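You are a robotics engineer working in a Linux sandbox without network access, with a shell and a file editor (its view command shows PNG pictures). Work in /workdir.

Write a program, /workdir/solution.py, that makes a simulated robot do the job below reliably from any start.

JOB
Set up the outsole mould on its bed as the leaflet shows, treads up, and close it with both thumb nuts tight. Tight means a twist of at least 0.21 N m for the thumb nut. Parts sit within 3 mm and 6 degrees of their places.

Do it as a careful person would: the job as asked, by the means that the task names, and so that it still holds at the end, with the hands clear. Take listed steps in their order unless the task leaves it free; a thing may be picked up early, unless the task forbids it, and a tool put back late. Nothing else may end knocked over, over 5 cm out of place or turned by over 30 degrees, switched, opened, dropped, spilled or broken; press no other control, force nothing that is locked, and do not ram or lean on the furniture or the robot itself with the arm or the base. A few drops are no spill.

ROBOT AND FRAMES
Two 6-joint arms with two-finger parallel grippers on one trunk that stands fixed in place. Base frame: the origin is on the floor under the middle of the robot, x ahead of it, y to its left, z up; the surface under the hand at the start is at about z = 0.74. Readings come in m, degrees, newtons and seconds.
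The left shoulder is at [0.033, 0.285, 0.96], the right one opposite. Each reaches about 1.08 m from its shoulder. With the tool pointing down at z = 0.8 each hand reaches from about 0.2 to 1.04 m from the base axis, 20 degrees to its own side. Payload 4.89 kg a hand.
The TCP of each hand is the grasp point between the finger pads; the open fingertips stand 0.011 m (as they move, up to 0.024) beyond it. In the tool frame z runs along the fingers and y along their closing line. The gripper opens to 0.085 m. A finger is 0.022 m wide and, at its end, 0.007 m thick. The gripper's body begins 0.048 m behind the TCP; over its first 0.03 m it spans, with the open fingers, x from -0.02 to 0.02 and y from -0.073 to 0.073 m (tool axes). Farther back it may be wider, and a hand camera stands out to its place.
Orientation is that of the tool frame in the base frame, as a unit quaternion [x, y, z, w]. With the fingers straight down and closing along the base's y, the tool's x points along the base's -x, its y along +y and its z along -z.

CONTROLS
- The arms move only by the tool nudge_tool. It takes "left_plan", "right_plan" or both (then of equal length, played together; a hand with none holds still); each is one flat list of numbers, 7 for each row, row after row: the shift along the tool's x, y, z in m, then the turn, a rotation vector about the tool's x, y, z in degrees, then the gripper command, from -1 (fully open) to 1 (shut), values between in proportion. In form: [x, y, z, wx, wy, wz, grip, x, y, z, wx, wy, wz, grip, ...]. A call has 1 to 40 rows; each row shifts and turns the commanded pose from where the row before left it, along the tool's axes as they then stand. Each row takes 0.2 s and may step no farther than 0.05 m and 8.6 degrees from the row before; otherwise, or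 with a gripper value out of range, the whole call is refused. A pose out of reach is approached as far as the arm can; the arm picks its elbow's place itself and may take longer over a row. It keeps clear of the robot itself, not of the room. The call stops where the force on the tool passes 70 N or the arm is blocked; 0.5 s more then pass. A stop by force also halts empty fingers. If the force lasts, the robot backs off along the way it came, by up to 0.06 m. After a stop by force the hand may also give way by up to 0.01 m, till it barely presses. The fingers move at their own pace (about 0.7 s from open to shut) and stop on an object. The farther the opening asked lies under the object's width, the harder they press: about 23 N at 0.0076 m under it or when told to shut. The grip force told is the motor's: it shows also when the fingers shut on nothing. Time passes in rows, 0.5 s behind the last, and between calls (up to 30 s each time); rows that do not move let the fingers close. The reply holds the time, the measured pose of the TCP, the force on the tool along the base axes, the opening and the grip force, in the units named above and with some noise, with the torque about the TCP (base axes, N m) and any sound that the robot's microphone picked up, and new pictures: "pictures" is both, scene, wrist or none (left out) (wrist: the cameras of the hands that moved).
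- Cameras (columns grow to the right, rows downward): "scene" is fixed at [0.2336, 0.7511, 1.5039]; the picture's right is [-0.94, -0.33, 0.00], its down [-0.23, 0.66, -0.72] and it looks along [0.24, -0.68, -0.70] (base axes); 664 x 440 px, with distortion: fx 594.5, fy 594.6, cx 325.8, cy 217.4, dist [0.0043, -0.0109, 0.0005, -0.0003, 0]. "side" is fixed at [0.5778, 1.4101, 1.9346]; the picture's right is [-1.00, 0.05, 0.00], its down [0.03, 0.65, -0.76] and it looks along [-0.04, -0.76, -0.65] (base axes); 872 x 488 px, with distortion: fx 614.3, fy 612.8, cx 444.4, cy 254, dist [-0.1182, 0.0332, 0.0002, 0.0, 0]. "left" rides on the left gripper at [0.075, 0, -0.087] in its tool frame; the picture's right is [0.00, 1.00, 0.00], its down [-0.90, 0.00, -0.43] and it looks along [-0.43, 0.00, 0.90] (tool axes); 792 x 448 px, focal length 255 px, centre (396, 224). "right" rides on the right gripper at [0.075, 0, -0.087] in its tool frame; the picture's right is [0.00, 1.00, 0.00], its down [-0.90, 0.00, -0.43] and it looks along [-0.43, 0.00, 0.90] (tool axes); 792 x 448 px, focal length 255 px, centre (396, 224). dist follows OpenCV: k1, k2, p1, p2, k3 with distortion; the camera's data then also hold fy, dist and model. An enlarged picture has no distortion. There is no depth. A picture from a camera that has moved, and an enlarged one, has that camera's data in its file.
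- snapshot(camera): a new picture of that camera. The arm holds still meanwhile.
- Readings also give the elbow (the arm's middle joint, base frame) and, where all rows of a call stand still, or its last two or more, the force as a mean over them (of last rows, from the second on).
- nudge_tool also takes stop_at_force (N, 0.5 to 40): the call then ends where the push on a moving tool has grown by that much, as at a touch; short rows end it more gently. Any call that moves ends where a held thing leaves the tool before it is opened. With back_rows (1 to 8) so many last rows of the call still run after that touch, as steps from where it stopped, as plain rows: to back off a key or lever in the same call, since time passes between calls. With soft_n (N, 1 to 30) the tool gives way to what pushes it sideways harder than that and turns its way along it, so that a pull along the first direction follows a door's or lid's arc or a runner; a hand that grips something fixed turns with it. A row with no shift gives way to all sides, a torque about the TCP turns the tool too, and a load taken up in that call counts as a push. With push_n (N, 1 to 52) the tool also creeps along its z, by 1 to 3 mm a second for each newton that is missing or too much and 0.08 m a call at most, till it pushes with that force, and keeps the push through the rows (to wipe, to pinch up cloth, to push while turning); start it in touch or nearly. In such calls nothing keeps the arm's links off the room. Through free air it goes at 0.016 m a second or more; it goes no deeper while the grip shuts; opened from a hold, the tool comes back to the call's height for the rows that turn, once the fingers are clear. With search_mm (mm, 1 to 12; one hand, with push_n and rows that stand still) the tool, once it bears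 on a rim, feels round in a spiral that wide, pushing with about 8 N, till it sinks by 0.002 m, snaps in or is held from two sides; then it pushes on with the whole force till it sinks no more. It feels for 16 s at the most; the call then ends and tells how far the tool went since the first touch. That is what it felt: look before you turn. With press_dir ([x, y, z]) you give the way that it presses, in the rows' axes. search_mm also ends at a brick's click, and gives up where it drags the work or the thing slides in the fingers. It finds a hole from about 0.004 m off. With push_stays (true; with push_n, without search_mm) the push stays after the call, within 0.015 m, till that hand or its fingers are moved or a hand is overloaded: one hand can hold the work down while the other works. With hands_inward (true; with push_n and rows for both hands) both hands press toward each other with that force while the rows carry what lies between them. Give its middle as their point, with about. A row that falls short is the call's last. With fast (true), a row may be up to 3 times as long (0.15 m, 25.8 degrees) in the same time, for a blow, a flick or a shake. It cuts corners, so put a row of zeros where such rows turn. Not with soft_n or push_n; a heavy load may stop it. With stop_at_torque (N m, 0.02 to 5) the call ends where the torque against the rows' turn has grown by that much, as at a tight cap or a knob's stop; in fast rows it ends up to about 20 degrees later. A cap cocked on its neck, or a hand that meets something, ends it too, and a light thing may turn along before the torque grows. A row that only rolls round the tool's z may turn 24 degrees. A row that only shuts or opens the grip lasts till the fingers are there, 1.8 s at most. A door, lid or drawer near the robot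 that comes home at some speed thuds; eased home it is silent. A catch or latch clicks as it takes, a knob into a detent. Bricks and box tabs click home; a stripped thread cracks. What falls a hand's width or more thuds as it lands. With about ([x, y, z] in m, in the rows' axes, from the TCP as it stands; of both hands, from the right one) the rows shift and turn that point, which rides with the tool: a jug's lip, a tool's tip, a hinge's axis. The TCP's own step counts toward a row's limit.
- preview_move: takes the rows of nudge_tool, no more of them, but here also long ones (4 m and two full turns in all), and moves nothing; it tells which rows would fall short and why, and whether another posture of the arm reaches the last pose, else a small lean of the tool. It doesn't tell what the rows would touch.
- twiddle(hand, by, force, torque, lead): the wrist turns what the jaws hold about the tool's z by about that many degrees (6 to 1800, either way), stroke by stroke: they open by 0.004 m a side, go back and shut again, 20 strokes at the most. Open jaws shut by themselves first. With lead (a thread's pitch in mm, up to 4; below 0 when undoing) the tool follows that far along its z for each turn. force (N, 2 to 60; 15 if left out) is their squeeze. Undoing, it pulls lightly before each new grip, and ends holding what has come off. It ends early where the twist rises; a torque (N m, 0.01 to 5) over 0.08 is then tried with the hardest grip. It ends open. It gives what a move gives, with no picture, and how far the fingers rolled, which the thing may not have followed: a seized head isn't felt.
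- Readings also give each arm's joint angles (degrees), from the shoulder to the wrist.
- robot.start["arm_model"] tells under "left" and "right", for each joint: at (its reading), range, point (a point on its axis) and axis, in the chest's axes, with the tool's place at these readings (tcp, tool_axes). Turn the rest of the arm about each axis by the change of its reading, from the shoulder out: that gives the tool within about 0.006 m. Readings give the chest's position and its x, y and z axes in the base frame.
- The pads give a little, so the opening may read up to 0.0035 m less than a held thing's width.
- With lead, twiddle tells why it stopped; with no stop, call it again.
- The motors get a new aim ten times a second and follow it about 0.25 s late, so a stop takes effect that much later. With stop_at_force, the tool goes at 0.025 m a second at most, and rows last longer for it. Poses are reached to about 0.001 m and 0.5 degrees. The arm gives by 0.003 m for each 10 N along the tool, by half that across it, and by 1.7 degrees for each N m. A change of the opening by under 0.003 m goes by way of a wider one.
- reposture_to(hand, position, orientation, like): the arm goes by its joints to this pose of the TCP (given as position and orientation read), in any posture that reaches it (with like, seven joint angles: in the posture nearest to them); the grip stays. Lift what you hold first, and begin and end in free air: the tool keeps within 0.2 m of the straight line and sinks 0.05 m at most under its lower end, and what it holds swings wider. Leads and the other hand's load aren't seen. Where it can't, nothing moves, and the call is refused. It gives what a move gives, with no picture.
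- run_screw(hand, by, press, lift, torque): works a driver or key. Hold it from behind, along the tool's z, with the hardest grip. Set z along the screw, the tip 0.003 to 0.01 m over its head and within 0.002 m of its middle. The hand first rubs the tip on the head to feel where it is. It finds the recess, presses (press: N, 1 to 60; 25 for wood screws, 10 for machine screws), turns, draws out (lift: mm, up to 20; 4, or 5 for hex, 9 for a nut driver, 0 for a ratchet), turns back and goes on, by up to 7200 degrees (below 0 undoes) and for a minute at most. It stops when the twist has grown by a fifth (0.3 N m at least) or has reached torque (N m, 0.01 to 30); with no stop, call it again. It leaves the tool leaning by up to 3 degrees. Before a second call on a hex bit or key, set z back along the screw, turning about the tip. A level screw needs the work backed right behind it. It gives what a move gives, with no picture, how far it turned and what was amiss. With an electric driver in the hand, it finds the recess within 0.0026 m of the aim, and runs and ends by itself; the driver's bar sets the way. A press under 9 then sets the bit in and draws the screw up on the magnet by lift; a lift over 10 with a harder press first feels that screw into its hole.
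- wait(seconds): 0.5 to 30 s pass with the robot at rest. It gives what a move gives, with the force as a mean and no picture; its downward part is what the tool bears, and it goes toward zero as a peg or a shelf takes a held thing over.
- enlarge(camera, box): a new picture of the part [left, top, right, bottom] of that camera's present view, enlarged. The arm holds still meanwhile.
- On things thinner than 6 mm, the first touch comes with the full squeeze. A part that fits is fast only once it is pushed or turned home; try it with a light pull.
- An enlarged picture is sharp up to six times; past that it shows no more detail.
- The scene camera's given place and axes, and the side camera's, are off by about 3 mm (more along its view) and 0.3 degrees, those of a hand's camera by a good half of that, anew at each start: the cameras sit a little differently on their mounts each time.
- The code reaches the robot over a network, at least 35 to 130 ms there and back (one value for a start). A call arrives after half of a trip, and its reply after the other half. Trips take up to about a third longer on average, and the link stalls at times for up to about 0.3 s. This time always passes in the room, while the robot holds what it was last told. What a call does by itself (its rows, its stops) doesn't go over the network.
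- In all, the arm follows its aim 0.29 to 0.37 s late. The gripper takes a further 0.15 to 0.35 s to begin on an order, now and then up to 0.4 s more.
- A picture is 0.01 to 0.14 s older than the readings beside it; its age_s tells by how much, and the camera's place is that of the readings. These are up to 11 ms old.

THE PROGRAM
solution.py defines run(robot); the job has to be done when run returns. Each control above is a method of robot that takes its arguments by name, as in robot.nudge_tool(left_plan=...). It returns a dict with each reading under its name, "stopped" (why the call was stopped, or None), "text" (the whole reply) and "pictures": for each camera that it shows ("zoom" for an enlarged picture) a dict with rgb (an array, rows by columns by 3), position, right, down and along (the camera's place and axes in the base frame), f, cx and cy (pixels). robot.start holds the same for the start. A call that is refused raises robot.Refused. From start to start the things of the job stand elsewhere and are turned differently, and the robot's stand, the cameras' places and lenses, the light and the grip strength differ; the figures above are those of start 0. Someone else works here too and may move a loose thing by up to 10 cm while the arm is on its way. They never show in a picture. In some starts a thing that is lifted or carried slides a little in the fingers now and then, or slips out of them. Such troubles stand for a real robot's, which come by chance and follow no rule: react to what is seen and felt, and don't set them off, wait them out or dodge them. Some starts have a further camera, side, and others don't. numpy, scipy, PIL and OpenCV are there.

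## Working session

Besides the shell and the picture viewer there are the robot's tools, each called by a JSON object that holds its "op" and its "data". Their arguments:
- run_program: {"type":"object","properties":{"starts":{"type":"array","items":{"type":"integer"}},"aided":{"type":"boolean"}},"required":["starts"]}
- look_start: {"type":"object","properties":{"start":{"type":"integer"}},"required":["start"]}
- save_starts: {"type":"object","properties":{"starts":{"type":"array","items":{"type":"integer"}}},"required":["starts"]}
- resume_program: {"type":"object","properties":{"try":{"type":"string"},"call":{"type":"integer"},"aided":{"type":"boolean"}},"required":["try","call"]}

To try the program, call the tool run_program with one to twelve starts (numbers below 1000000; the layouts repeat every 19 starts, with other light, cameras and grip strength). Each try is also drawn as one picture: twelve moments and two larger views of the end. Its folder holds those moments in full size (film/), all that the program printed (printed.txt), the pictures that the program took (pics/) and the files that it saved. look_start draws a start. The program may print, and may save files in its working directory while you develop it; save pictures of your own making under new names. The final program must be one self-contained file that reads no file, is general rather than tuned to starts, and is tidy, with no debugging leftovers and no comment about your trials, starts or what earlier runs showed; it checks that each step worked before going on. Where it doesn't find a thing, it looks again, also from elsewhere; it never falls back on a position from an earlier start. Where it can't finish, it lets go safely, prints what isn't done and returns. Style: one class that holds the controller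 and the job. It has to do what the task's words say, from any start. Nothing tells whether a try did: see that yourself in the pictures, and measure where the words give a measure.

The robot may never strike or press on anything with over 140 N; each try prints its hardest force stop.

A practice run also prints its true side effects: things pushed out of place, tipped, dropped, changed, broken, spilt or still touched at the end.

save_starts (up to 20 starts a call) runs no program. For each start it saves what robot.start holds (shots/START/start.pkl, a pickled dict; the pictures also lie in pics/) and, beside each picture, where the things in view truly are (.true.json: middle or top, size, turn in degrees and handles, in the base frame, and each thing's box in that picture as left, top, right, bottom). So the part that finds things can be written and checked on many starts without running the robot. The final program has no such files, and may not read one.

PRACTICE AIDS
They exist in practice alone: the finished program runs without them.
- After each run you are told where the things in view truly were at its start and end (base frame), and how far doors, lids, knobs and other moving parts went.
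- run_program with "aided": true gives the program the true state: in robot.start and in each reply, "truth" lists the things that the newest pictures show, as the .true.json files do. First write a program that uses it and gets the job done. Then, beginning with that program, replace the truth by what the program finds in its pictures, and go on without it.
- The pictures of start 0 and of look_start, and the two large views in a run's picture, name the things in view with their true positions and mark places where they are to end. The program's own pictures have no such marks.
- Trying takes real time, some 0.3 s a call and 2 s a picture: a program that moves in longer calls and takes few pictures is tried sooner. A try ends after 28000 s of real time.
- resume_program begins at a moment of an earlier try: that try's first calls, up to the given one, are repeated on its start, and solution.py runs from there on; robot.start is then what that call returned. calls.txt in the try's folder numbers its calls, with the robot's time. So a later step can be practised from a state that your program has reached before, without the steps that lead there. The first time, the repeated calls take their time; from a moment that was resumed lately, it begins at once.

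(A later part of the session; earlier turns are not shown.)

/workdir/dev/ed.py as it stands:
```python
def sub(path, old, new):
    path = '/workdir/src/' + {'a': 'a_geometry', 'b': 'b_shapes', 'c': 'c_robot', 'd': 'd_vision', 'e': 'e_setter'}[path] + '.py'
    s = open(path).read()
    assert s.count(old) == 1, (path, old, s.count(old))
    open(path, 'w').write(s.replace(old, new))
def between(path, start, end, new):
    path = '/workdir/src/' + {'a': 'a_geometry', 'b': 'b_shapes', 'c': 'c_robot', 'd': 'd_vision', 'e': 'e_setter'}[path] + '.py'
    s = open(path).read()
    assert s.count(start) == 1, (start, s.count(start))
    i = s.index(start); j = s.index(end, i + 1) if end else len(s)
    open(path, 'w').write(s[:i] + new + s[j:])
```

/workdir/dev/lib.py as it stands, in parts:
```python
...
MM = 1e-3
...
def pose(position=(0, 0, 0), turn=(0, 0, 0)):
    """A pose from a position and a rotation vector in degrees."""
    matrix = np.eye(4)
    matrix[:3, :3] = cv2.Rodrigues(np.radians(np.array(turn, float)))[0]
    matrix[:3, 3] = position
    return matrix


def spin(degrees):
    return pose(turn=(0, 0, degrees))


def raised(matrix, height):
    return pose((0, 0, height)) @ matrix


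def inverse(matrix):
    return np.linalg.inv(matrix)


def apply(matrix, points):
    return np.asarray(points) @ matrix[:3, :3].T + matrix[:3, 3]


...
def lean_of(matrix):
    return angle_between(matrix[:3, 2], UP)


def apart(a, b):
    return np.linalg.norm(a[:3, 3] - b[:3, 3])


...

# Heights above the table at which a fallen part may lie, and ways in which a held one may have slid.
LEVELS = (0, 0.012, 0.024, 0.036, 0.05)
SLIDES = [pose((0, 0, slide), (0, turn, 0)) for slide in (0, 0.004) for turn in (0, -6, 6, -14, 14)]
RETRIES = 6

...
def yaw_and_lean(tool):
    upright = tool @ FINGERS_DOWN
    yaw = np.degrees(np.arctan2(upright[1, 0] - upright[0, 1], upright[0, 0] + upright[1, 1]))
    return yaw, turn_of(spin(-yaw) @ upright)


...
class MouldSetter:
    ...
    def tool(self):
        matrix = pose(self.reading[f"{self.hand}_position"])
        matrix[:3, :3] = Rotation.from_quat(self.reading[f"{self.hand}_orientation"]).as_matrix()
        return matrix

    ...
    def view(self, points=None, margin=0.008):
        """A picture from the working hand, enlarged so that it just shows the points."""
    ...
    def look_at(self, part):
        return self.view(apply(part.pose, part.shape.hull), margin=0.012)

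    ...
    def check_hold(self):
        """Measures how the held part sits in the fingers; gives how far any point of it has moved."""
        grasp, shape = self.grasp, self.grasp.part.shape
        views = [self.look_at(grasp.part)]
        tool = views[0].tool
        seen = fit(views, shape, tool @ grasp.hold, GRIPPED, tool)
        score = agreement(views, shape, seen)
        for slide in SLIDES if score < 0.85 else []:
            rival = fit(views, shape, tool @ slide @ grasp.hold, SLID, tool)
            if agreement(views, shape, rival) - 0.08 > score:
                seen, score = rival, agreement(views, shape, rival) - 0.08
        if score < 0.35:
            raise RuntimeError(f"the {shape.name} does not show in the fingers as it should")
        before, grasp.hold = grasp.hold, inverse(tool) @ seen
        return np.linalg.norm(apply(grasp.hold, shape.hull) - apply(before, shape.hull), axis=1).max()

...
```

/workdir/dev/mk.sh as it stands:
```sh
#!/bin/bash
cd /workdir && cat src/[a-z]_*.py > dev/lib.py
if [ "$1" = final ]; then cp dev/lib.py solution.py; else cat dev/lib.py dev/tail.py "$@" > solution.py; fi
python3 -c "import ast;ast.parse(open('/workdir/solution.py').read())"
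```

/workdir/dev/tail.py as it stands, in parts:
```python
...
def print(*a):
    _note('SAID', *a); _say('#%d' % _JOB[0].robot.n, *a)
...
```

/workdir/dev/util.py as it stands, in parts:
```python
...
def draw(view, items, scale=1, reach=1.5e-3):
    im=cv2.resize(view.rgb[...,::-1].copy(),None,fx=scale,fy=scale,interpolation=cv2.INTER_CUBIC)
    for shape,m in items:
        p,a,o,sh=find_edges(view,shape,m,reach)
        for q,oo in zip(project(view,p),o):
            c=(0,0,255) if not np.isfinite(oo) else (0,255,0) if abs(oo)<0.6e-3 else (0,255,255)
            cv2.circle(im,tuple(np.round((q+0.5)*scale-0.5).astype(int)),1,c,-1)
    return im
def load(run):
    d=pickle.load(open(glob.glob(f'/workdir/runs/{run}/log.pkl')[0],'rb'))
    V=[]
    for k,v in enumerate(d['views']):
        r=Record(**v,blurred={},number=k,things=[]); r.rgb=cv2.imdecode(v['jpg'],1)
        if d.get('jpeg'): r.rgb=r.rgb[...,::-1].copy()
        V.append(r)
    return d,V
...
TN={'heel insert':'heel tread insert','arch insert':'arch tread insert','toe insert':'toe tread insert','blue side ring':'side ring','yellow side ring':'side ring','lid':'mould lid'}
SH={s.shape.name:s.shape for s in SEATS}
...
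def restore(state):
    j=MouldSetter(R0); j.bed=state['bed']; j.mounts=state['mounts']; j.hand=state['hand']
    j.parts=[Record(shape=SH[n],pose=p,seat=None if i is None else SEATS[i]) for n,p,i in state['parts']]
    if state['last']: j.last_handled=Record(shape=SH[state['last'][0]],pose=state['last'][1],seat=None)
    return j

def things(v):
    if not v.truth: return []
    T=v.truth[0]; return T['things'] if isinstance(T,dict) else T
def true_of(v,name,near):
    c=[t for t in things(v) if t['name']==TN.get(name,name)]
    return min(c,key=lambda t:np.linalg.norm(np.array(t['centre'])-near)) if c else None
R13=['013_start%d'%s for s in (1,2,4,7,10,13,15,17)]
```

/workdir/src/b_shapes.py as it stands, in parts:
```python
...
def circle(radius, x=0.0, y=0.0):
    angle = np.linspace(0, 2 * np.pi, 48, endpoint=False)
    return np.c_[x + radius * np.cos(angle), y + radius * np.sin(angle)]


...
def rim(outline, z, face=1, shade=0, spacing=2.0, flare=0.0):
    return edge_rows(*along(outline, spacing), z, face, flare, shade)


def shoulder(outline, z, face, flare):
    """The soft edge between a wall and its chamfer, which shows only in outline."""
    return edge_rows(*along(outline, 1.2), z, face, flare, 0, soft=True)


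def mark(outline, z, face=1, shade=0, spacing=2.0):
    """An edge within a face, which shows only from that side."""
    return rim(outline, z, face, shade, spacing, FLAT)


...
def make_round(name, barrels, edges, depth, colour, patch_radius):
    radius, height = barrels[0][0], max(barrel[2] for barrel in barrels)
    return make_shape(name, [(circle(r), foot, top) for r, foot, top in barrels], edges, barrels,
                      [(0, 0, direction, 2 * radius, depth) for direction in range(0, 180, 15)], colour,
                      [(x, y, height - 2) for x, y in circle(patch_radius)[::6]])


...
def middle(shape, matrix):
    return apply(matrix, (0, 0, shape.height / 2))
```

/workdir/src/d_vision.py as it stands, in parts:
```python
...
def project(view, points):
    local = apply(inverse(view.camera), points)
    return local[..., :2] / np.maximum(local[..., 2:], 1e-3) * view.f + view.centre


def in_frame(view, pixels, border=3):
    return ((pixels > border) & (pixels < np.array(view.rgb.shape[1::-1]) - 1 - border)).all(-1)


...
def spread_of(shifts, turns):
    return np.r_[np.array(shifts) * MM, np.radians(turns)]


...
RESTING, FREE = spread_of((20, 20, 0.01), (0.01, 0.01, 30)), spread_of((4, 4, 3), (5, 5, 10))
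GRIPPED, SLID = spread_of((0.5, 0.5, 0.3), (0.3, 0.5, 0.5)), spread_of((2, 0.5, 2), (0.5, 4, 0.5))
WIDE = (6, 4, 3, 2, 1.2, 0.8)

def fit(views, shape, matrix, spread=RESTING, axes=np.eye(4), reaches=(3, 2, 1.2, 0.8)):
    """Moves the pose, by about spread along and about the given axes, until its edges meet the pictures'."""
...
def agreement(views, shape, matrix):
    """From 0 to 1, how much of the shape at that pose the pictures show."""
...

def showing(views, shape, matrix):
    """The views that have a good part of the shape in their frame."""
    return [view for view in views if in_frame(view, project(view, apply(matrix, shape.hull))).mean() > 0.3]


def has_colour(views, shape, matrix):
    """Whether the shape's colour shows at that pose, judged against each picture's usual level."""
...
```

View /tmp/a.png

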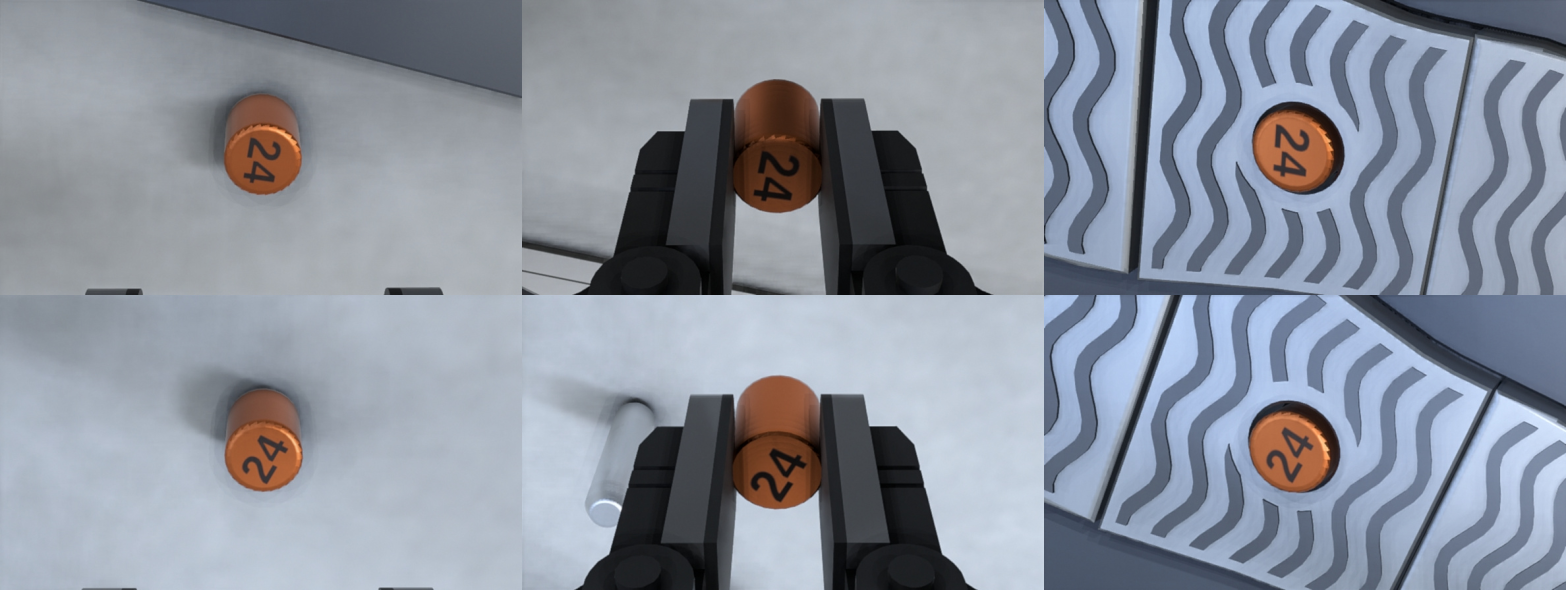

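```bash
cd /workdir/dev; cat > e2.py <<'EOF'
from ed import *
between('b','PIN = make_round(','BUSH =','''PIN = make_round("guide pin", [(5.95, 3.6, 42.4), (4.2, 0, 46)],
                 [rim(circle(4.2), 45.6, flare=0.6), shoulder(circle(5.9), 42.4, 1, 0.6),
                  rim(circle(4.2), 0.4, -1, flare=0.6), shoulder(circle(5.9), 3.6, -1, 0.6)], 22, "steel", 2)
''')
EOF
python3 e2.py; ./mk.sh; cat > t15.py <<'EOF'
from util import *
sets=[]
for run in R13+['010_start0','011_start0']:
    try: d,V=load(run)
    except Exception as e: print(e); continue
    for k,v in enumerate(V[:-1]):
        if 'check_hold' in v.by[:4] and v.held and v.truth:
            sh=SH[v.held[0]]; m=v.tool@v.held[1]; t=true_of(v,sh.name,middle(sh,m))
            if t is None: continue
            good=np.linalg.norm(np.array(t['centre'])-middle(sh,m))<2.4e-3 and abs(t['tilt']-lean_of(m))<2.5
            del v.rgb
            sets.append((run[4:],sh.name,v,m,good,t))
    del V
pickle.dump(sets,open('/tmp/holds.pkl','wb'))
print(Counter((s[1],s[4]) for s in sets))
EOF
python3 t15.py; cat > t16.py <<'EOF'
from util import *
import sys
sets=pickle.load(open('/tmp/holds.pkl','rb'))
def hold(views,shape,held,tool):
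    seen=fit(views,shape,held,GRIPPED,tool); s0=score=agreement(views,shape,seen)
    if score<0.85:
        rivals=[(raised(held,-sink*MM),GRIPPED,0.08) for sink in np.arange(2,13,1.5)]
        pad=tool@pose((0,0,0.012))
        rivals+=[(raised(pad@pose(turn=(0,turn,0))@inverse(pad)@held,-sink*MM),SLID,0.08+0.14*shape.round) for sink in (0,4) for turn in (0,-6,6,-14,14)]
        for guess,spread,pen in rivals:
            r=fit(views,shape,guess,spread,tool); a=agreement(views,shape,r)-pen
            if a>score: seen,score=r,a
    return seen,s0,score
res={}
for i,(run,name,v,m,good,t) in enumerate(sets):
    sh=SH[name]
    if i%2!=int(sys.argv[1]): continue
    v.rgb=cv2.imdecode(v.jpg,1)[...,::-1].copy(); v.blurred={}
    def err(a,b): return np.linalg.norm(apply(a,sh.hull)-apply(b,sh.hull),axis=1).max()*1e3
    if good:
        m0=fit([v],sh,m,GRIPPED,v.tool)
        seen,s0,s=hold([v],sh,m,v.tool); res.setdefault(name,[]).append([s0,err(seen,m0)])
        if err(seen,m0)>1.5: print('false',run,v.number,name,'%.2f %.2f %.1f'%(s0,s,err(seen,m0)))
        if i%4<2:
            d=np.random.uniform(3,9 if name=='guide pin' else 6)
            seen,s0,s=hold([v],sh,raised(m0,d*MM),v.tool); res.setdefault(name+' sink',[]).append([s0,err(seen,m0)])
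            if err(seen,m0)>2: print('miss',run,v.number,name,'%.1f: %.2f %.2f %.1f'%(d,s0,s,err(seen,m0)))
    else:
        seen,s0,s=hold([v],sh,m,v.tool); print('real',run,v.number,name,'%.2f %.2f'%(s0,s),(middle(sh,seen)-t['centre'])*1e3,(middle(sh,m)-t['centre'])*1e3,'%.0f'%lean_of(seen),t['tilt'])
    del v.rgb; v.blurred={}
for k,o in sorted(res.items()): o=np.array(o); print(k,len(o),np.percentile(o[:,0],(0,50,100)),np.percentile(o[:,1],(50,90,100)))
EOF
python3 t16.py 0 > /tmp/o0 & python3 t16.py 1 > /tmp/o1; wait; cat /tmp/o0 /tmp/o1
```

```text
list index out of range
list index out of range
Counter({('guide pin', np.True_): 64, ('thumb nut', np.True_): 52, ('arch insert', np.True_): 22, ('sprue bush', np.True_): 22, ('size button', np.True_): 21, ('toe insert', np.True_): 20, ('heel insert', np.True_): 18, ('lid', np.True_): 15, ('blue side ring', np.True_): 14, ('yellow side ring', np.True_): 14, ('guide pin', np.False_): 8, ('thumb nut', np.False_): 6, ('size button', np.False_): 2, ('toe insert', np.False_): 2, ('sprue bush', np.False_): 2, ('yellow side ring', np.False_): 1})
real start1 120 size button 0.87 0.87 [-0.17 -0.32  0.49] [-0.22 -0.16  0.53] 0 3
real start1 135 guide pin 0.69 0.72 [-2.04 -1.36  2.8 ] [-1.71 -1.41  5.48] 4 4
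miss start7 28 heel insert 4.7: 0.79 0.86 2.4
miss start7 52 toe insert 3.2: 0.85 0.85 3.0
miss start7 111 sprue bush 4.3: 0.46 0.92 2.2
false start10 38 toe insert 0.78 0.84 2.4
miss start10 41 toe insert 4.2: 0.83 0.83 3.6
miss start10 135 sprue bush 4.5: 0.45 0.87 2.5
miss start13 37 toe insert 5.4: 0.66 0.79 2.6
miss start13 80 guide pin 3.3: 0.86 0.86 3.3
miss start13 90 guide pin 7.0: 0.25 0.82 2.0
miss start15 56 toe insert 4.4: 0.93 0.93 3.8
miss start15 64 arch insert 3.1: 0.88 0.88 3.3
real start15 84 guide pin 0.56 0.56 [ 0.61  0.61 -3.91] [ 0.67  0.68 -3.95] 0 1
real start15 86 guide pin 0.55 0.55 [ 3.7   2.44 -9.95] [ 3.81  2.45 -9.99] 0 6
real start17 235 sprue bush 0.53 0.63 [-0.56  0.48 -0.59] [-3.36  0.38 -1.24] 10 10
real start17 287 thumb nut 0.43 0.55 [ 0.17 -0.36 -5.67] [-1.1   1.27  0.2 ] 0 180
real start17 317 thumb nut 0.73 0.73 [-0.22 -0.22 -5.98] [-0.26 -0.62 -5.98] 3 178
real start17 378 thumb nut 0.76 0.76 [-0.22  0.12 -5.34] [-0.36  0.1  -5.28] 0 179
arch insert 11 [0.81 0.94 0.99] [0. 0. 0.]
arch insert sink 3 [0.65 0.68 0.88] [1.11 2.84 3.27]
blue side ring 7 [0.76 0.83 0.88] [0. 0. 0.]
blue side ring sink 2 [0.52 0.61 0.7 ] [1.31 1.84 1.98]
guide pin 32 [0.79 0.92 0.98] [0. 0. 0.]
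guide pin sink 17 [0.18 0.33 0.86] [0.95 1.77 3.3 ]
heel insert 10 [0.88 0.92 0.97] [0. 0. 0.]
heel insert sink 4 [0.37 0.67 0.79] [1.38 2.12 2.39]
lid 7 [0.62 0.75 0.8 ] [0. 0. 0.]
lid sink 3 [0.24 0.35 0.39] [0.48 0.64 0.67]
size button 10 [0.84 0.94 1.  ] [0. 0. 0.]
size button sink 6 [0.15 0.21 0.23] [0.79 1.18 1.41]
sprue bush 11 [0.82 0.96 1.  ] [0. 0. 0.]
sprue bush sink 8 [0.12 0.54 0.81] [1.55 2.33 2.53]
thumb nut 27 [0.8  0.91 0.99] [0. 0. 0.]
thumb nut sink 12 [0.11 0.48 0.61] [0.92 1.16 1.3 ]
toe insert 11 [0.78 0.88 0.99] [0.   0.97 2.41]
toe insert sink 8 [0.53 0.78 0.93] [2.26 3.67 3.84]
yellow side ring 8 [0.76 0.79 0.91] [0. 0. 0.]
yellow side ring sink 5 [0.48 0.53 0.6 ] [0.85 1.1  1.26]
false start1 70 toe insert 0.75 0.76 1.9
real start1 134 guide pin 0.40 0.88 [ 0.7  -0.31 -1.4 ] [ 0.82 -1.2   9.5 ] 0 0
real start1 136 guide pin 0.90 0.90 [-2.27 -1.26  3.83] [-2.07 -1.2   3.87] 0 1
real start1 151 yellow side ring 0.54 0.74 [-0.05  0.19 -0.23] [-0.2  -0.84  4.13] 4 4
real start2 37 toe insert 0.94 0.94 [0.81 0.61 0.93] [-1.09 -2.56  1.71] 1 2
real start2 66 size button 0.97 0.97 [ 0.96  1.19 -2.26] [ 0.97  1.15 -2.28] 0 2
miss start4 88 sprue bush 4.4: 0.62 0.90 2.4
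real start10 39 toe insert 0.97 0.97 [ 0.48 -0.71 -0.16] [ 0.53 -0.66 -0.26] 0 4
false start13 38 toe insert 0.81 0.91 2.4
miss start13 38 toe insert 4.5: 0.71 0.91 2.2
miss start13 138 sprue bush 4.8: 0.45 0.90 2.8
real start15 85 guide pin 0.68 0.68 [ 4.04  2.19 -7.  ] [ 3.91  2.46 -7.03] 0 7
real start15 163 guide pin 0.81 0.81 [ 1.05  0.26 -2.33] [ 1.36  0.33 -2.29] 0 2
miss start15 200 guide pin 7.5: 0.30 0.87 2.5
miss start17 41 toe insert 3.8: 0.96 0.96 3.3
real start17 162 guide pin 0.83 0.83 [ 0.75 -1.4  -2.79] [ 1.08 -1.61 -2.39] 0 2
miss start17 234 sprue bush 4.7: 0.71 0.77 3.1
real start17 236 sprue bush 0.80 0.80 [ 2.46  0.78 -0.75] [ 2.49  0.75 -0.75] 0 1
real start17 288 thumb nut 0.75 0.75 [-0.19  0.04 -5.28] [-0.18  0.01 -5.24] 0 180
real start17 318 thumb nut 0.69 0.69 [-0.82 -0.17 -5.91] [-0.82 -0.12 -5.85] 0 180
real start17 377 thumb nut 0.77 0.77 [-0.1  -0.39 -4.78] [-0.38 -0.24 -4.75] 3 177
arch insert 11 [0.84 0.93 0.97] [0. 0. 0.]
arch insert sink 6 [0.42 0.66 0.74] [0.41 0.69 0.86]
blue side ring 7 [0.65 0.77 0.88] [0. 0. 0.]
blue side ring sink 1 [0.49 0.49 0.49] [1.68 1.68 1.68]
guide pin 32 [0.78 0.9  0.98] [0. 0. 0.]
guide pin sink 17 [0.15 0.3  0.64] [0.9  1.62 2.46]
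heel insert 8 [0.88 0.93 0.96] [0. 0. 0.]
heel insert sink 4 [0.36 0.55 0.78] [1.25 1.35 1.35]
lid 8 [0.61 0.7  0.8 ] [0. 0. 0.]
lid sink 2 [0.23 0.28 0.33] [0.65 0.97 1.04]
size button 11 [0.81 0.93 1.  ] [0. 0. 0.]
size button sink 6 [0.04 0.23 0.62] [0.5  1.11 1.38]
sprue bush 11 [0.8  0.96 0.98] [0. 0. 0.]
sprue bush sink 8 [0.15 0.53 0.77] [1.86 2.9  3.09]
thumb nut 25 [0.85 0.91 0.97] [0. 0. 0.]
thumb nut sink 11 [0.11 0.5  0.6 ] [0.81 1.65 1.93]
toe insert 9 [0.75 0.95 0.98] [0.   1.99 2.41]
toe insert sink 5 [0.68 0.77 0.96] [1.89 2.83 3.26]
yellow side ring 6 [0.72 0.85 0.92] [0. 0. 0.]
yellow side ring sink 5 [0.44 0.47 0.54] [0.56 1.02 1.18]
```

```bash
cd /workdir/dev; python3 - <<'EOF'
s=open('t16.py').read()
a=s.index('    if score<0.85:'); b=s.index('    return seen,s0')
s=s[:a]+'''    if score<0.85:
        level=spin(yaw_and_lean(tool)[0]); pad=tool@pose((0,0,0.012))
        rivals=[(fit(views,shape,raised(held,-sink*MM),spread_of((0.1,0.7,1.5),(0.1,0.2,0.2)),level),0.06) for sink in (3,6,9)]
        rivals+=[(fit(views,shape,raised(pad@pose(turn=(0,turn,0))@inverse(pad)@held,-sink*MM),SLID,tool),0.1+0.15*shape.round) for sink in (0,4) for turn in (0,-6,6,-14,14)]
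        for r,pen in rivals:
            a=agreement(views,shape,r)-pen
            if a>score: seen,score=r,a
'''+s[b:]
open('t16.py','w').write(s)
EOF
python3 t16.py 0 > /tmp/o0 & python3 t16.py 1 > /tmp/o1; wait; cat /tmp/o0 /tmp/o1 | grep -E "sink|miss|false|start1 134|start1 151|start2 37"
```

```text
miss start1 71 toe insert 3.8: 0.96 0.96 3.2
miss start2 38 toe insert 3.1: 0.95 0.95 2.4
miss start4 87 sprue bush 3.1: 0.94 0.94 3.1
false start10 38 toe insert 0.78 0.82 2.4
miss start13 37 toe insert 3.8: 0.76 0.77 2.7
miss start15 56 toe insert 4.0: 0.97 0.97 3.5
miss start17 40 toe insert 4.0: 0.89 0.89 3.5
arch insert sink 3 [0.22 0.5  0.65] [0.21 0.24 0.25]
blue side ring sink 2 [0.47 0.58 0.7 ] [0.27 0.4  0.43]
guide pin sink 17 [0.18 0.36 0.82] [0.17 0.28 0.32]
heel insert sink 4 [0.4  0.55 0.75] [0.62 1.29 1.38]
lid sink 3 [0.32 0.39 0.42] [0.27 0.28 0.29]
size button sink 6 [0.19 0.23 0.42] [0.19 0.48 0.5 ]
sprue bush sink 8 [0.17 0.54 0.94] [0.11 1.27 3.09]
thumb nut sink 12 [0.14 0.5  0.64] [0.11 0.27 0.31]
toe insert sink 8 [0.59 0.82 0.97] [2.55 3.49 3.52]
yellow side ring sink 5 [0.49 0.56 0.6 ] [0.28 0.34 0.34]
miss start1 65 heel insert 4.1: 0.85 0.85 3.6
real start1 134 guide pin 0.40 0.84 [ 0.57 -0.33 -0.3 ] [ 0.82 -1.2   9.5 ] 0 0
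real start1 151 yellow side ring 0.54 0.72 [-0.05  0.19 -0.23] [-0.2  -0.84  4.13] 4 4
miss start2 32 heel insert 3.2: 0.89 0.89 3.3
real start2 37 toe insert 0.94 0.94 [0.81 0.61 0.93] [-1.09 -2.56  1.71] 1 2
miss start4 35 toe insert 4.7: 0.89 0.89 4.2
miss start4 88 sprue bush 3.1: 0.92 0.92 3.1
miss start7 29 heel insert 4.0: 0.95 0.95 3.6
miss start10 37 toe insert 3.0: 0.86 0.86 2.3
miss start10 42 toe insert 3.9: 0.95 0.95 3.4
false start13 38 toe insert 0.81 0.89 2.4
miss start13 38 toe insert 3.1: 0.74 0.89 2.6
arch insert sink 6 [0.71 0.74 0.8 ] [0.14 0.24 0.32]
blue side ring sink 1 [0.49 0.49 0.49] [1.75 1.75 1.75]
guide pin sink 17 [0.19 0.31 0.67] [0.19 0.33 0.43]
heel insert sink 4 [0.83 0.87 0.95] [3.45 3.61 3.63]
lid sink 2 [0.22 0.23 0.24] [0.07 0.08 0.08]
size button sink 6 [0.04 0.24 0.67] [0.11 0.14 0.16]
sprue bush sink 8 [0.13 0.59 0.92] [0.13 1.51 3.11]
thumb nut sink 11 [0.08 0.44 0.65] [0.06 0.12 0.13]
toe insert sink 5 [0.74 0.86 0.95] [2.6  3.86 4.17]
yellow side ring sink 5 [0.47 0.47 0.7 ] [0.24 0.52 0.53]
```

```bash
cd /workdir/dev; cat > e3.py <<'EOF'
from ed import *
sub('c','''# Heights above the table at which a fallen part may lie, and ways in which a held one may have slid.
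LEVELS = (0, 0.012, 0.024, 0.036, 0.05)
SLIDES = [pose((0, 0, slide), (0, turn, 0)) for slide in (0, 0.004) for turn in (0, -6, 6, -14, 14)]
''','''# Heights above the table at which a fallen part may lie.
LEVELS = (0, 0.012, 0.024, 0.036, 0.05)
''')
sub('d','''GRIPPED, SLID = spread_of((0.5, 0.5, 0.3), (0.3, 0.5, 0.5)), spread_of((2, 0.5, 2), (0.5, 4, 0.5))
''','''GRIPPED, SUNK = spread_of((0.5, 0.5, 0.3), (0.3, 0.5, 0.5)), spread_of((0.1, 0.7, 1.5), (0.1, 0.2, 0.2))
SWUNG = spread_of((2, 0.5, 2), (0.5, 4, 0.5))
''')
sub('d','''def showing(''','''def in_fingers(view, shape, held):
    """How well a held part shows, and its pose: as it was gripped, or else sunk or swung between the pads."""
    views, tool, pads = [view], view.tool, view.tool @ pose((0, 0, 0.012))
    gripped = fit(views, shape, held, GRIPPED, tool)
    doubts = [(gripped, 0.05 * abs((middle(shape, gripped) - middle(shape, held)) @ tool[:3, 0]) / MM)]
    for sink in (0.003, 0.006, 0.009):
        doubts.append((fit(views, shape, raised(held, -sink), SUNK, spin(yaw_and_lean(tool)[0])), 0.06))
    for sink, swing in product((0, 0.004), (0, -6, 6, -14, 14)):
        guess = raised(pads @ pose(turn=(0, swing, 0)) @ inverse(pads) @ held, -sink)
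        doubts.append((fit(views, shape, guess, SWUNG, tool), 0.28 if shape.round else 0.13))
    return max(((agreement(views, shape, at) - doubt, at) for at, doubt in doubts), key=lambda rival: rival[0])


def showing(''')
between('e','        views = [self.look_at(grasp.part)]\n        tool = views[0].tool','        return np.linalg.norm(apply(grasp.hold','''        view = self.look_at(grasp.part)
        score, seen = in_fingers(view, shape, view.tool @ grasp.hold)
        if score < 0.35:
            raise RuntimeError(f"the {shape.name} does not show in the fingers as it should")
        before, grasp.hold = grasp.hold, inverse(view.tool) @ seen
''')
EOF
python3 e3.py; ./mk.sh; python3 - <<'EOF'
s=open('t16.py').read()
a=s.index('def hold('); b=s.index('res={}')
s=s[:a]+'''def hold(views,shape,held,tool):
    s,seen=in_fingers(views[0],shape,held); return seen,s,s
'''+s[b:]
open('t16.py','w').write(s)
EOF
time (python3 t16.py 0 > /tmp/o0 & python3 t16.py 1 > /tmp/o1; wait); cat /tmp/o0 /tmp/o1 | grep -E "miss|false|start1 134|start1 151|start2 37|lid|17 28"
```

```text
false start10 38 toe insert 0.79 0.79 2.4
miss start13 37 toe insert 4.3: 0.74 0.74 2.6
real start17 287 thumb nut 0.50 0.50 [-1.2   1.16 -3.29] [-1.1   1.27  0.2 ] 0 180
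lid 7 [0.6  0.73 0.78] [0. 0. 0.]
lid sink 3 [0.58 0.6  0.74] [0.21 0.33 0.36]
real start1 134 guide pin 0.84 0.84 [ 0.57 -0.33 -0.3 ] [ 0.82 -1.2   9.5 ] 0 0
real start1 151 yellow side ring 0.69 0.69 [-0.05  0.19 -0.23] [-0.2  -0.84  4.13] 4 4
real start2 37 toe insert 0.83 0.83 [0.76 0.47 0.38] [-1.09 -2.56  1.71] 2 2
miss start4 35 toe insert 3.4: 0.93 0.93 3.0
false start13 38 toe insert 0.86 0.86 2.4
miss start13 38 toe insert 5.9: 0.86 0.86 2.1
real start17 288 thumb nut 0.75 0.75 [-0.19  0.04 -5.28] [-0.18  0.01 -5.24] 0 180
lid 8 [0.59 0.7  0.79] [0. 0. 0.]
lid sink 2 [0.61 0.64 0.68] [0.51 0.84 0.92]
real	0m46.204s
user	1m27.599s
sys	0m1.927s
```

```bash
cd /workdir/dev; cat > t17.py <<'EOF'
from util import *
import re
cases=[]
for run in R13:
    d,V=load(run)
    log=open(f'/workdir/runs/{run}/log.txt').read()
    S=d['states']
    for i,s in enumerate(S[:-1]):
        if s['step']=='survey' and i>0:
            nx=S[i+1]; vs=[v for v in V if s['call']<v.call<=nx['call']]
            name=s['last'][0]
            T={}
            for v in vs:
                for t in things(v): T[(t['name'],tuple(t['centre']))]=t
            loose=[(p,) for n,p,k in nx['parts'] if n==name and k is None]
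            bel=[(np.round(middle(SH[name],p[0])*1e3),round(lean_of(p[0]))) for p in loose]
            seated=[middle(SH[n],p) for n,p,k in nx['parts'] if n==name and k is not None]
            tr=[(np.round(np.array(t['centre'])*1e3),t['tilt']) for t in T.values() if t['name']==TN.get(name,name) and all(np.linalg.norm(np.array(t['centre'])-q)>0.004 for q in seated)]
            ok=len(bel)==len(tr) and all(any(np.linalg.norm(b[0]-t[0])<3 and abs(b[1]-t[1])<6 for t in tr) for b in bel)
            print(run[4:],s['call'],name,'OK' if ok else 'BAD',[b for b in bel if b[1] or not ok],'' if ok else tr)
EOF
python3 t17.py | sed 's/array//g' | cut -c1-250
```

```text
start1 68 heel insert OK [] 
start1 110 heel insert OK [] 
start1 218 size button OK [] 
start1 262 size button OK [] 
start1 442 lid OK [] 
start1 520 sprue bush OK [] 
start1 580 thumb nut OK [] 
start1 670 thumb nut BAD [(([697.,  32., 779.]), 80)] [(([ 779., -253.,  754.]), 90)]
start1 743 thumb nut BAD [(([698.,  28., 777.]), 78)] [(([ 779., -253.,  754.]), 90)]
start1 810 thumb nut BAD [(([698.,  29., 773.]), 79)] [(([ 779., -253.,  754.]), 90)]
start1 883 thumb nut BAD [(([698.,  36., 774.]), 80)] [(([ 779., -253.,  754.]), 90)]
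start1 957 thumb nut BAD [(([697.,  41., 779.]), 79)] [(([ 779., -253.,  754.]), 90)]
start1 1030 thumb nut BAD [(([698.,  27., 778.]), 78)] [(([ 779., -253.,  754.]), 90)]
start2 107 arch insert OK [] 
start2 366 thumb nut OK [] 
start2 420 thumb nut OK [(([ 620., -117.,  812.]), 4)] 
start2 487 thumb nut BAD [(([548.,  43., 773.]), 78)] [(([ 631., -130.,  776.]), 36)]
start2 562 thumb nut BAD [(([547.,  46., 775.]), 79)] [(([ 631., -130.,  776.]), 36)]
start2 622 thumb nut BAD [(([547.,  -5., 776.]), 78)] [(([ 631., -130.,  776.]), 36)]
start2 682 thumb nut BAD [(([545.,  51., 778.]), 71)] [(([ 631., -130.,  776.]), 36)]
start7 84 toe insert OK [] 
start7 380 thumb nut OK [(([ 770., -117.,  811.]), 3)] 
start7 447 thumb nut BAD [(([697.,  -9., 775.]), 78)] [(([ 755., -133.,  773.]), 0)]
start7 520 thumb nut BAD [(([698., -18., 773.]), 79)] [(([ 755., -133.,  773.]), 0)]
start7 594 thumb nut BAD [(([697., -10., 774.]), 78)] [(([ 755., -133.,  773.]), 0)]
start7 660 thumb nut BAD [(([697., -14., 775.]), 78)] [(([ 755., -133.,  773.]), 0)]
start7 733 thumb nut BAD [(([696.,  38., 778.]), 74)] [(([ 755., -133.,  773.]), 0)]
start10 141 size button OK [] 
start10 244 guide pin OK [] 
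start10 427 thumb nut OK [(([ 612., -107.,  811.]), 4)] 
start10 501 thumb nut OK [(([ 624., -117.,  813.]), 5)] 
start10 579 thumb nut OK [] 
start10 629 thumb nut OK [] 
start10 683 thumb nut OK [(([ 614., -103.,  811.]), 4)] 
start10 761 thumb nut OK [(([ 618., -104.,  811.]), 4)] 
start13 120 arch insert OK [] 
start13 270 guide pin OK [(([523., -78., 776.]), 1)] 
start15 75 heel insert OK [] 
start15 251 guide pin BAD [(([ 746., -337.,  763.]), 0), (([622., 139., 762.]), 87)] [(([538.,  86., 771.]), 90), (([ 746., -337.,  763.]), 0)]
start15 338 guide pin BAD [(([ 746., -337.,  763.]), 0), (([ 880., -402.,  749.]), 92)] [(([541.,  87., 771.]), 90), (([ 746., -338.,  763.]), 0)]
start15 431 guide pin BAD [(([ 740., -337.,  763.]), 0), (([ 628., -412.,  756.]), 89)] [(([534.,  85., 778.]), 47), (([ 740., -337.,  763.]), 0)]
start15 520 guide pin BAD [(([805., 391., 763.]), 0), (([ 627., -412.,  757.]), 91)] [(([534.,  85., 779.]), 46), (([ 745., -338.,  746.]), 90)]
start15 596 guide pin BAD [(([805., 391., 763.]), 0), (([765., 308., 771.]), 88)] [(([534.,  85., 779.]), 46), (([ 745., -338.,  746.]), 90)]
start15 671 guide pin BAD [(([769., 437., 744.]), 93), (([767., 319., 773.]), 88)] [(([534.,  85., 779.]), 46), (([ 745., -338.,  746.]), 90)]
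start17 205 guide pin OK [(([470., -72., 745.]), 90)] 
start17 252 guide pin OK [(([469., -72., 746.]), 90)] 
start17 299 guide pin OK [(([470., -72., 745.]), 90)] 
start17 346 guide pin OK [(([470., -72., 745.]), 91)] 
start17 474 sprue bush OK [(([ 678., -117.,  749.]), 179)] 
start17 529 sprue bush OK [(([ 680., -117.,  749.]), 179)] 
start17 629 thumb nut OK [(([ 453., -212.,  747.]), 179)] 
start17 696 thumb nut BAD [(([ 454., -212.,  748.]), 0)] [(([ 454., -212.,  748.]), 180)]
start17 748 thumb nut BAD [(([ 568., -172.,  808.]), 3)] [(([ 569., -172.,  813.]), 178)]
start17 819 thumb nut OK [(([ 574., -168.,  812.]), 176)] 
start17 882 thumb nut BAD [(([ 574., -168.,  808.]), 3)] [(([ 574., -168.,  813.]), 177)]
start17 960 thumb nut OK [(([ 615., -240.,  763.]), 178)] 
start17 1007 thumb nut OK [(([ 615., -240.,  763.]), 179)] 
```

```bash
cd /workdir/dev; cat > mkcases.py <<'EOF'
from util import *
import sys,os
os.makedirs('/tmp/cases',exist_ok=True)
for run in sys.argv[1:]:
    d,V=load(run); S=d['states']
    for v in V: del v.rgb
    for i,s in enumerate(S):
        if s['step']=='survey' and i>0:
            end=S[i+1]['call'] if i+1<len(S) else 1e9
            vs=[v for v in V if s['call']<v.call<=end]
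            name=s['last'][0]; sh=SH[name]
            T={}
            for v in vs:
                for t in things(v): T[(t['name'],tuple(np.round(np.array(t['centre'])*300)))]=t
            known=[(n,p,k) for n,p,k in s['parts'] if k is not None or any(np.linalg.norm(np.array(t['centre'])-middle(SH[n],p))<(0.004 if SH[n].round else 0.008) and t['name']==TN.get(n,n) and t['tilt']<3 for t in T.values())]
            # the last handled part is the one sought
            known=[(n,p,k) for n,p,k in known if not (n==name and k is None and apart(p,s['last'][1])<1e-6)]
            tr=[t for t in T.values() if t['name']==TN.get(name,name) and all(np.linalg.norm(np.array(t['centre'])-middle(SH[n],p))>0.008 for n,p,k in known if TN.get(n,n)==t['name'])]
            hv=[v for v in vs if 'hunt' in v.by[:4]]; sv=[v for v in vs if 'hunt' not in v.by[:4]]
            if not hv: continue
            for v in vs: v.parts=None
            pickle.dump(dict(state={**s,'parts':known},name=name,truth=tr,survey=sv,hunt=hv),open('/tmp/cases/%s_%04d.pkl'%(run,s['call']),'wb'))
            print(run,s['call'],name,len(sv),len(hv),[(t['centre'],t['tilt']) for t in tr])
EOF
python3 mkcases.py 013_start{1,2,4,7,10,13,15,17} | cut -c1-170
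cat >> util.py <<'EOF'
def case(f):
    c=pickle.load(open(f,'rb'))
    for v in c['survey']+c['hunt']: v.rgb=cv2.imdecode(v.jpg,1)[...,::-1].copy(); v.blurred={}; v.things=[]
    return restore(c['state']),SH[c['name']],c['truth'],c['survey'],c['hunt']
EOF
```

```text
013_start1 670 thumb nut 16 18 [([0.779, -0.253, 0.754], 90)]
013_start1 743 thumb nut 16 15 [([0.779, -0.253, 0.754], 90)]
013_start1 810 thumb nut 16 18 [([0.779, -0.253, 0.754], 90)]
013_start1 883 thumb nut 16 18 [([0.779, -0.253, 0.754], 90)]
013_start1 957 thumb nut 16 18 [([0.779, -0.253, 0.754], 90)]
013_start1 1030 thumb nut 16 18 [([0.779, -0.253, 0.754], 90)]
013_start2 420 thumb nut 16 6 [([0.62, -0.117, 0.812], 3)]
013_start2 487 thumb nut 16 18 [([0.631, -0.13, 0.776], 36)]
013_start2 562 thumb nut 16 12 [([0.631, -0.13, 0.776], 36)]
013_start2 622 thumb nut 16 12 [([0.631, -0.13, 0.776], 36)]
013_start2 682 thumb nut 16 15 [([0.631, -0.13, 0.776], 36)]
013_start7 380 thumb nut 16 6 [([0.771, -0.117, 0.812], 3)]
013_start7 447 thumb nut 16 18 [([0.755, -0.133, 0.773], 0)]
013_start7 520 thumb nut 16 18 [([0.755, -0.133, 0.773], 0)]
013_start7 594 thumb nut 16 15 [([0.755, -0.133, 0.773], 0)]
013_start7 660 thumb nut 16 18 [([0.755, -0.133, 0.773], 0)]
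013_start7 733 thumb nut 16 15 [([0.755, -0.133, 0.773], 0)]
013_start10 244 guide pin 16 6 [([0.573, 0.078, 0.776], 0)]
013_start10 427 thumb nut 16 9 [([0.611, -0.107, 0.812], 3)]
013_start10 501 thumb nut 16 9 [([0.624, -0.117, 0.813], 4)]
013_start10 683 thumb nut 16 9 [([0.614, -0.103, 0.811], 3)]
013_start10 761 thumb nut 16 6 [([0.618, -0.104, 0.812], 3)]
013_start13 270 guide pin 16 6 [([0.523, -0.078, 0.776], 0)]
013_start15 251 guide pin 16 18 [([0.538, 0.086, 0.771], 90)]
013_start15 338 guide pin 16 18 [([0.541, 0.087, 0.771], 90), ([0.746, -0.338, 0.763], 0)]
013_start15 431 guide pin 16 18 [([0.534, 0.085, 0.778], 47), ([0.74, -0.337, 0.763], 0)]
013_start15 520 guide pin 16 18 [([0.534, 0.085, 0.779], 46), ([0.745, -0.338, 0.746], 90)]
013_start15 596 guide pin 16 18 [([0.534, 0.085, 0.779], 46), ([0.745, -0.338, 0.746], 90)]
013_start15 671 guide pin 16 36 [([0.534, 0.085, 0.779], 46), ([0.745, -0.338, 0.746], 90)]
013_start17 205 guide pin 16 6 [([0.47, -0.072, 0.746], 90)]
013_start17 252 guide pin 16 6 [([0.47, -0.072, 0.746], 90)]
013_start17 299 guide pin 16 6 [([0.47, -0.072, 0.746], 90)]
013_start17 346 guide pin 16 6 [([0.47, -0.072, 0.746], 90)]
013_start17 474 sprue bush 16 6 [([0.679, -0.117, 0.749], 180)]
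013_start17 529 sprue bush 16 6 [([0.68, -0.117, 0.749], 180)]
013_start17 629 thumb nut 16 6 [([0.454, -0.212, 0.748], 180)]
013_start17 748 thumb nut 16 9 [([0.569, -0.172, 0.813], 178)]
013_start17 819 thumb nut 16 9 [([0.574, -0.168, 0.813], 177)]
013_start17 882 thumb nut 16 12 [([0.574, -0.168, 0.813], 177)]
013_start17 960 thumb nut 16 6 [([0.616, -0.24, 0.764], 180)]
013_start17 1007 thumb nut 16 6 [([0.616, -0.24, 0.764], 180)]
```

```bash
cd /workdir/dev; cat > t18.py <<'EOF'
from util import *
ims=[]
for f in ('1_0670','2_0487','7_0447','15_0431'):
    j,sh,tr,sv,hv=case(f'/tmp/cases/013_start{f}.pkl')
    c=np.array(tr[0]['centre'])
    vs=sorted([v for v in sv+hv if in_frame(v,project(v,c[None]),25)[0]],key=lambda v:-v.f/np.linalg.norm(c-v.camera[:3,3]))
    print(f,len(vs),[round(v.f/np.linalg.norm(c-v.camera[:3,3])/1e3,1) for v in vs])
    row=[]
    for v in vs[:5]:
        p=project(v,c[None])[0]; s=v.f/np.linalg.norm(c-v.camera[:3,3])/1e3
        M=np.array([[4/s,0,150-p[0]*4/s],[0,4/s,125-p[1]*4/s]])
        row.append(cv2.warpAffine(v.rgb[...,::-1],M,(300,250),flags=cv2.INTER_CUBIC))
    while len(row)<5: row.append(row[0]*0)
    ims.append(np.hstack(row))
cv2.imwrite('/tmp/a.png',np.vstack(ims))
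EOF
python3 t18.py
```

```text
1_0670 10 [np.float64(7.8), np.float64(7.3), np.float64(7.2), np.float64(1.9), np.float64(1.9), np.float64(1.6), np.float64(1.6), np.float64(1.5), np.float64(1.5), np.float64(1.4)]
2_0487 4 [np.float64(2.4), np.float64(2.1), np.float64(2.0), np.float64(1.8)]
7_0447 5 [np.float64(2.7), np.float64(2.2), np.float64(2.1), np.float64(1.8), np.float64(1.7)]
15_0431 3 [np.float64(1.8), np.float64(1.8), np.float64(1.5)]
```

View /tmp/a.png

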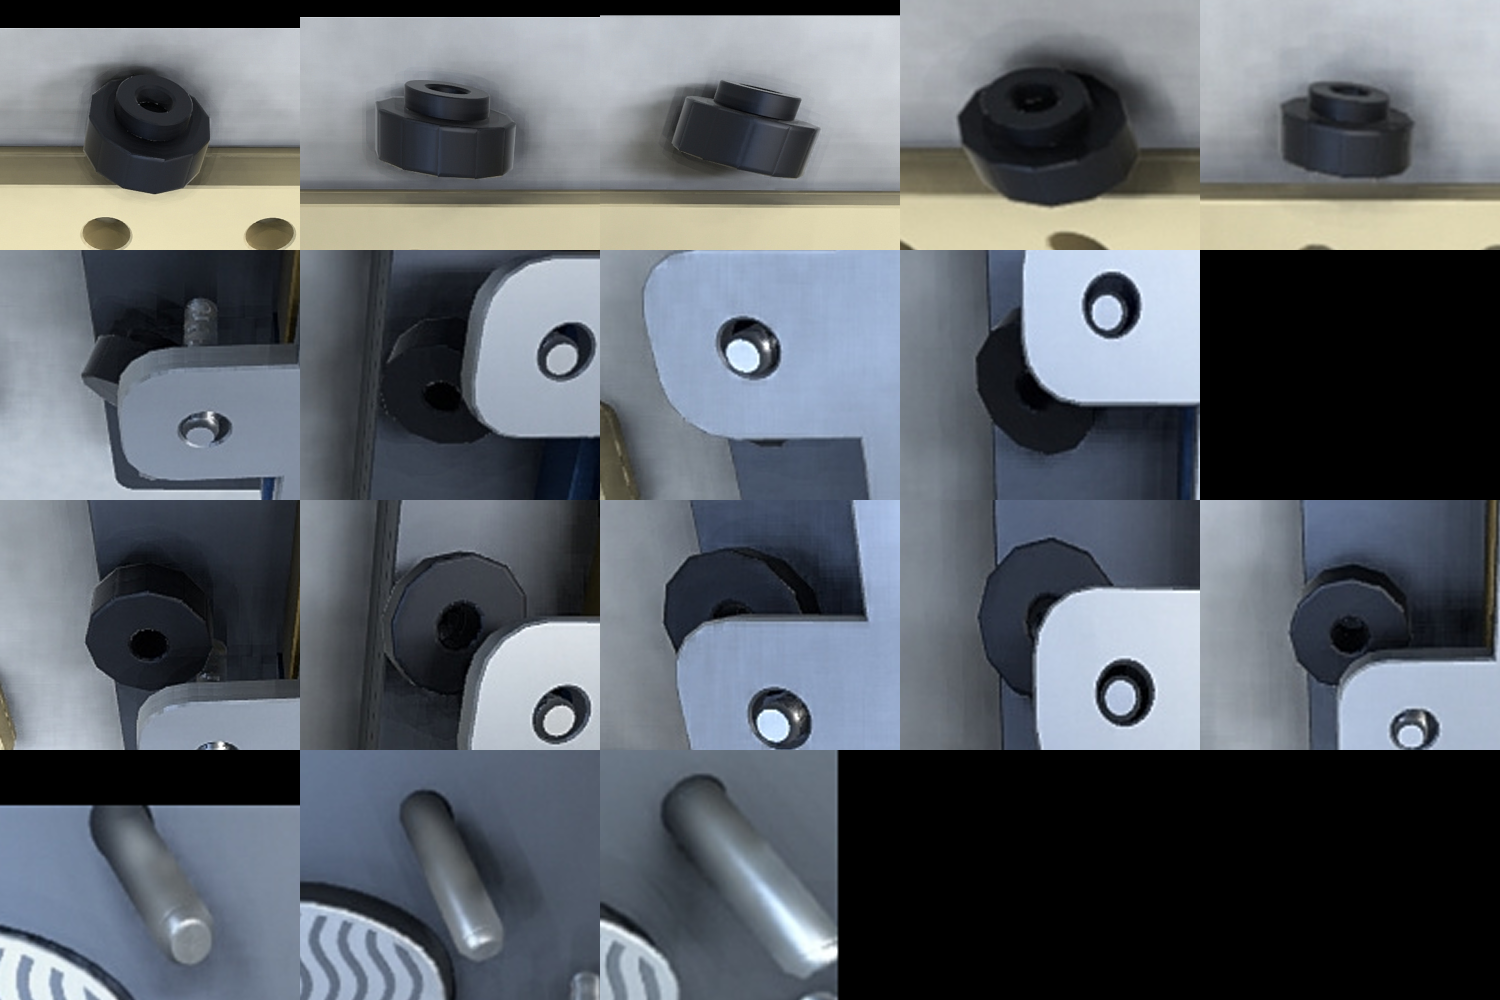

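```bash
cd /workdir/dev; cat > e4.py <<'EOF'
from ed import *
between('b','NUT = make_round(','# Bounds on','''NUT = make_round("thumb nut", [(14.7, 6, 16), (9, 0, 6)],
                 [rim(circle(14.6), 15.7), mark(circle(4.4), 16), rim(circle(14.6), 6.3, -1),
                  mark(circle(9), 0, -1), mark(circle(4.4), 0, -1)], 10, "black", 10)

''')
EOF
python3 e4.py; ./mk.sh; cat > t19.py <<'EOF'
from util import *
ims=[]
def show(vs,sh,m):
    for v in vs:
        p=project(v,middle(sh,m)[None])[0].astype(int)
        im=cv2.copyMakeBorder(draw(v,[(sh,m)]),300,300,300,300,0); ims.append(im[p[1]+150:p[1]+450,p[0]+130:p[0]+470])
for f in ('1_0670','17_0629','17_0474'):
    j,sh,tr,sv,hv=case(f'/tmp/cases/013_start{f}.pkl')
    c=np.array(tr[0]['centre'])
    vs=[v for v in hv if in_frame(v,project(v,c[None]),25)[0] and v.f>900][:3]
    ms=[fit(vs,sh,pose(c,(0,0,y))@pose(turn=(tr[0]['tilt'],0,0))@pose((0,0,-sh.height/2)),FREE,reaches=WIDE[2:]) for y in range(0,360,20)]
    m=max(ms,key=lambda m:agreement(vs,sh,m)); print(f,agreement(vs,sh,m),(middle(sh,m)-c)*1e3,lean_of(m),has_colour(vs,sh,m))
    show(vs,sh,m)
cv2.imwrite('/tmp/a.png',np.vstack([np.hstack(ims[i:i+3]) for i in (0,3,6)]))
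EOF
python3 t19.py
```

```text
1_0670 0.7257617728531855 [ 0.03 -0.47  0.24] 89.67177405597316 True
17_0629 0.8547486033519553 [-0.56 -0.19  0.28] 178.12781771356435 True
17_0474 0.8354430379746836 [-0.55 -0.3   0.17] 178.77714384406994 True
```

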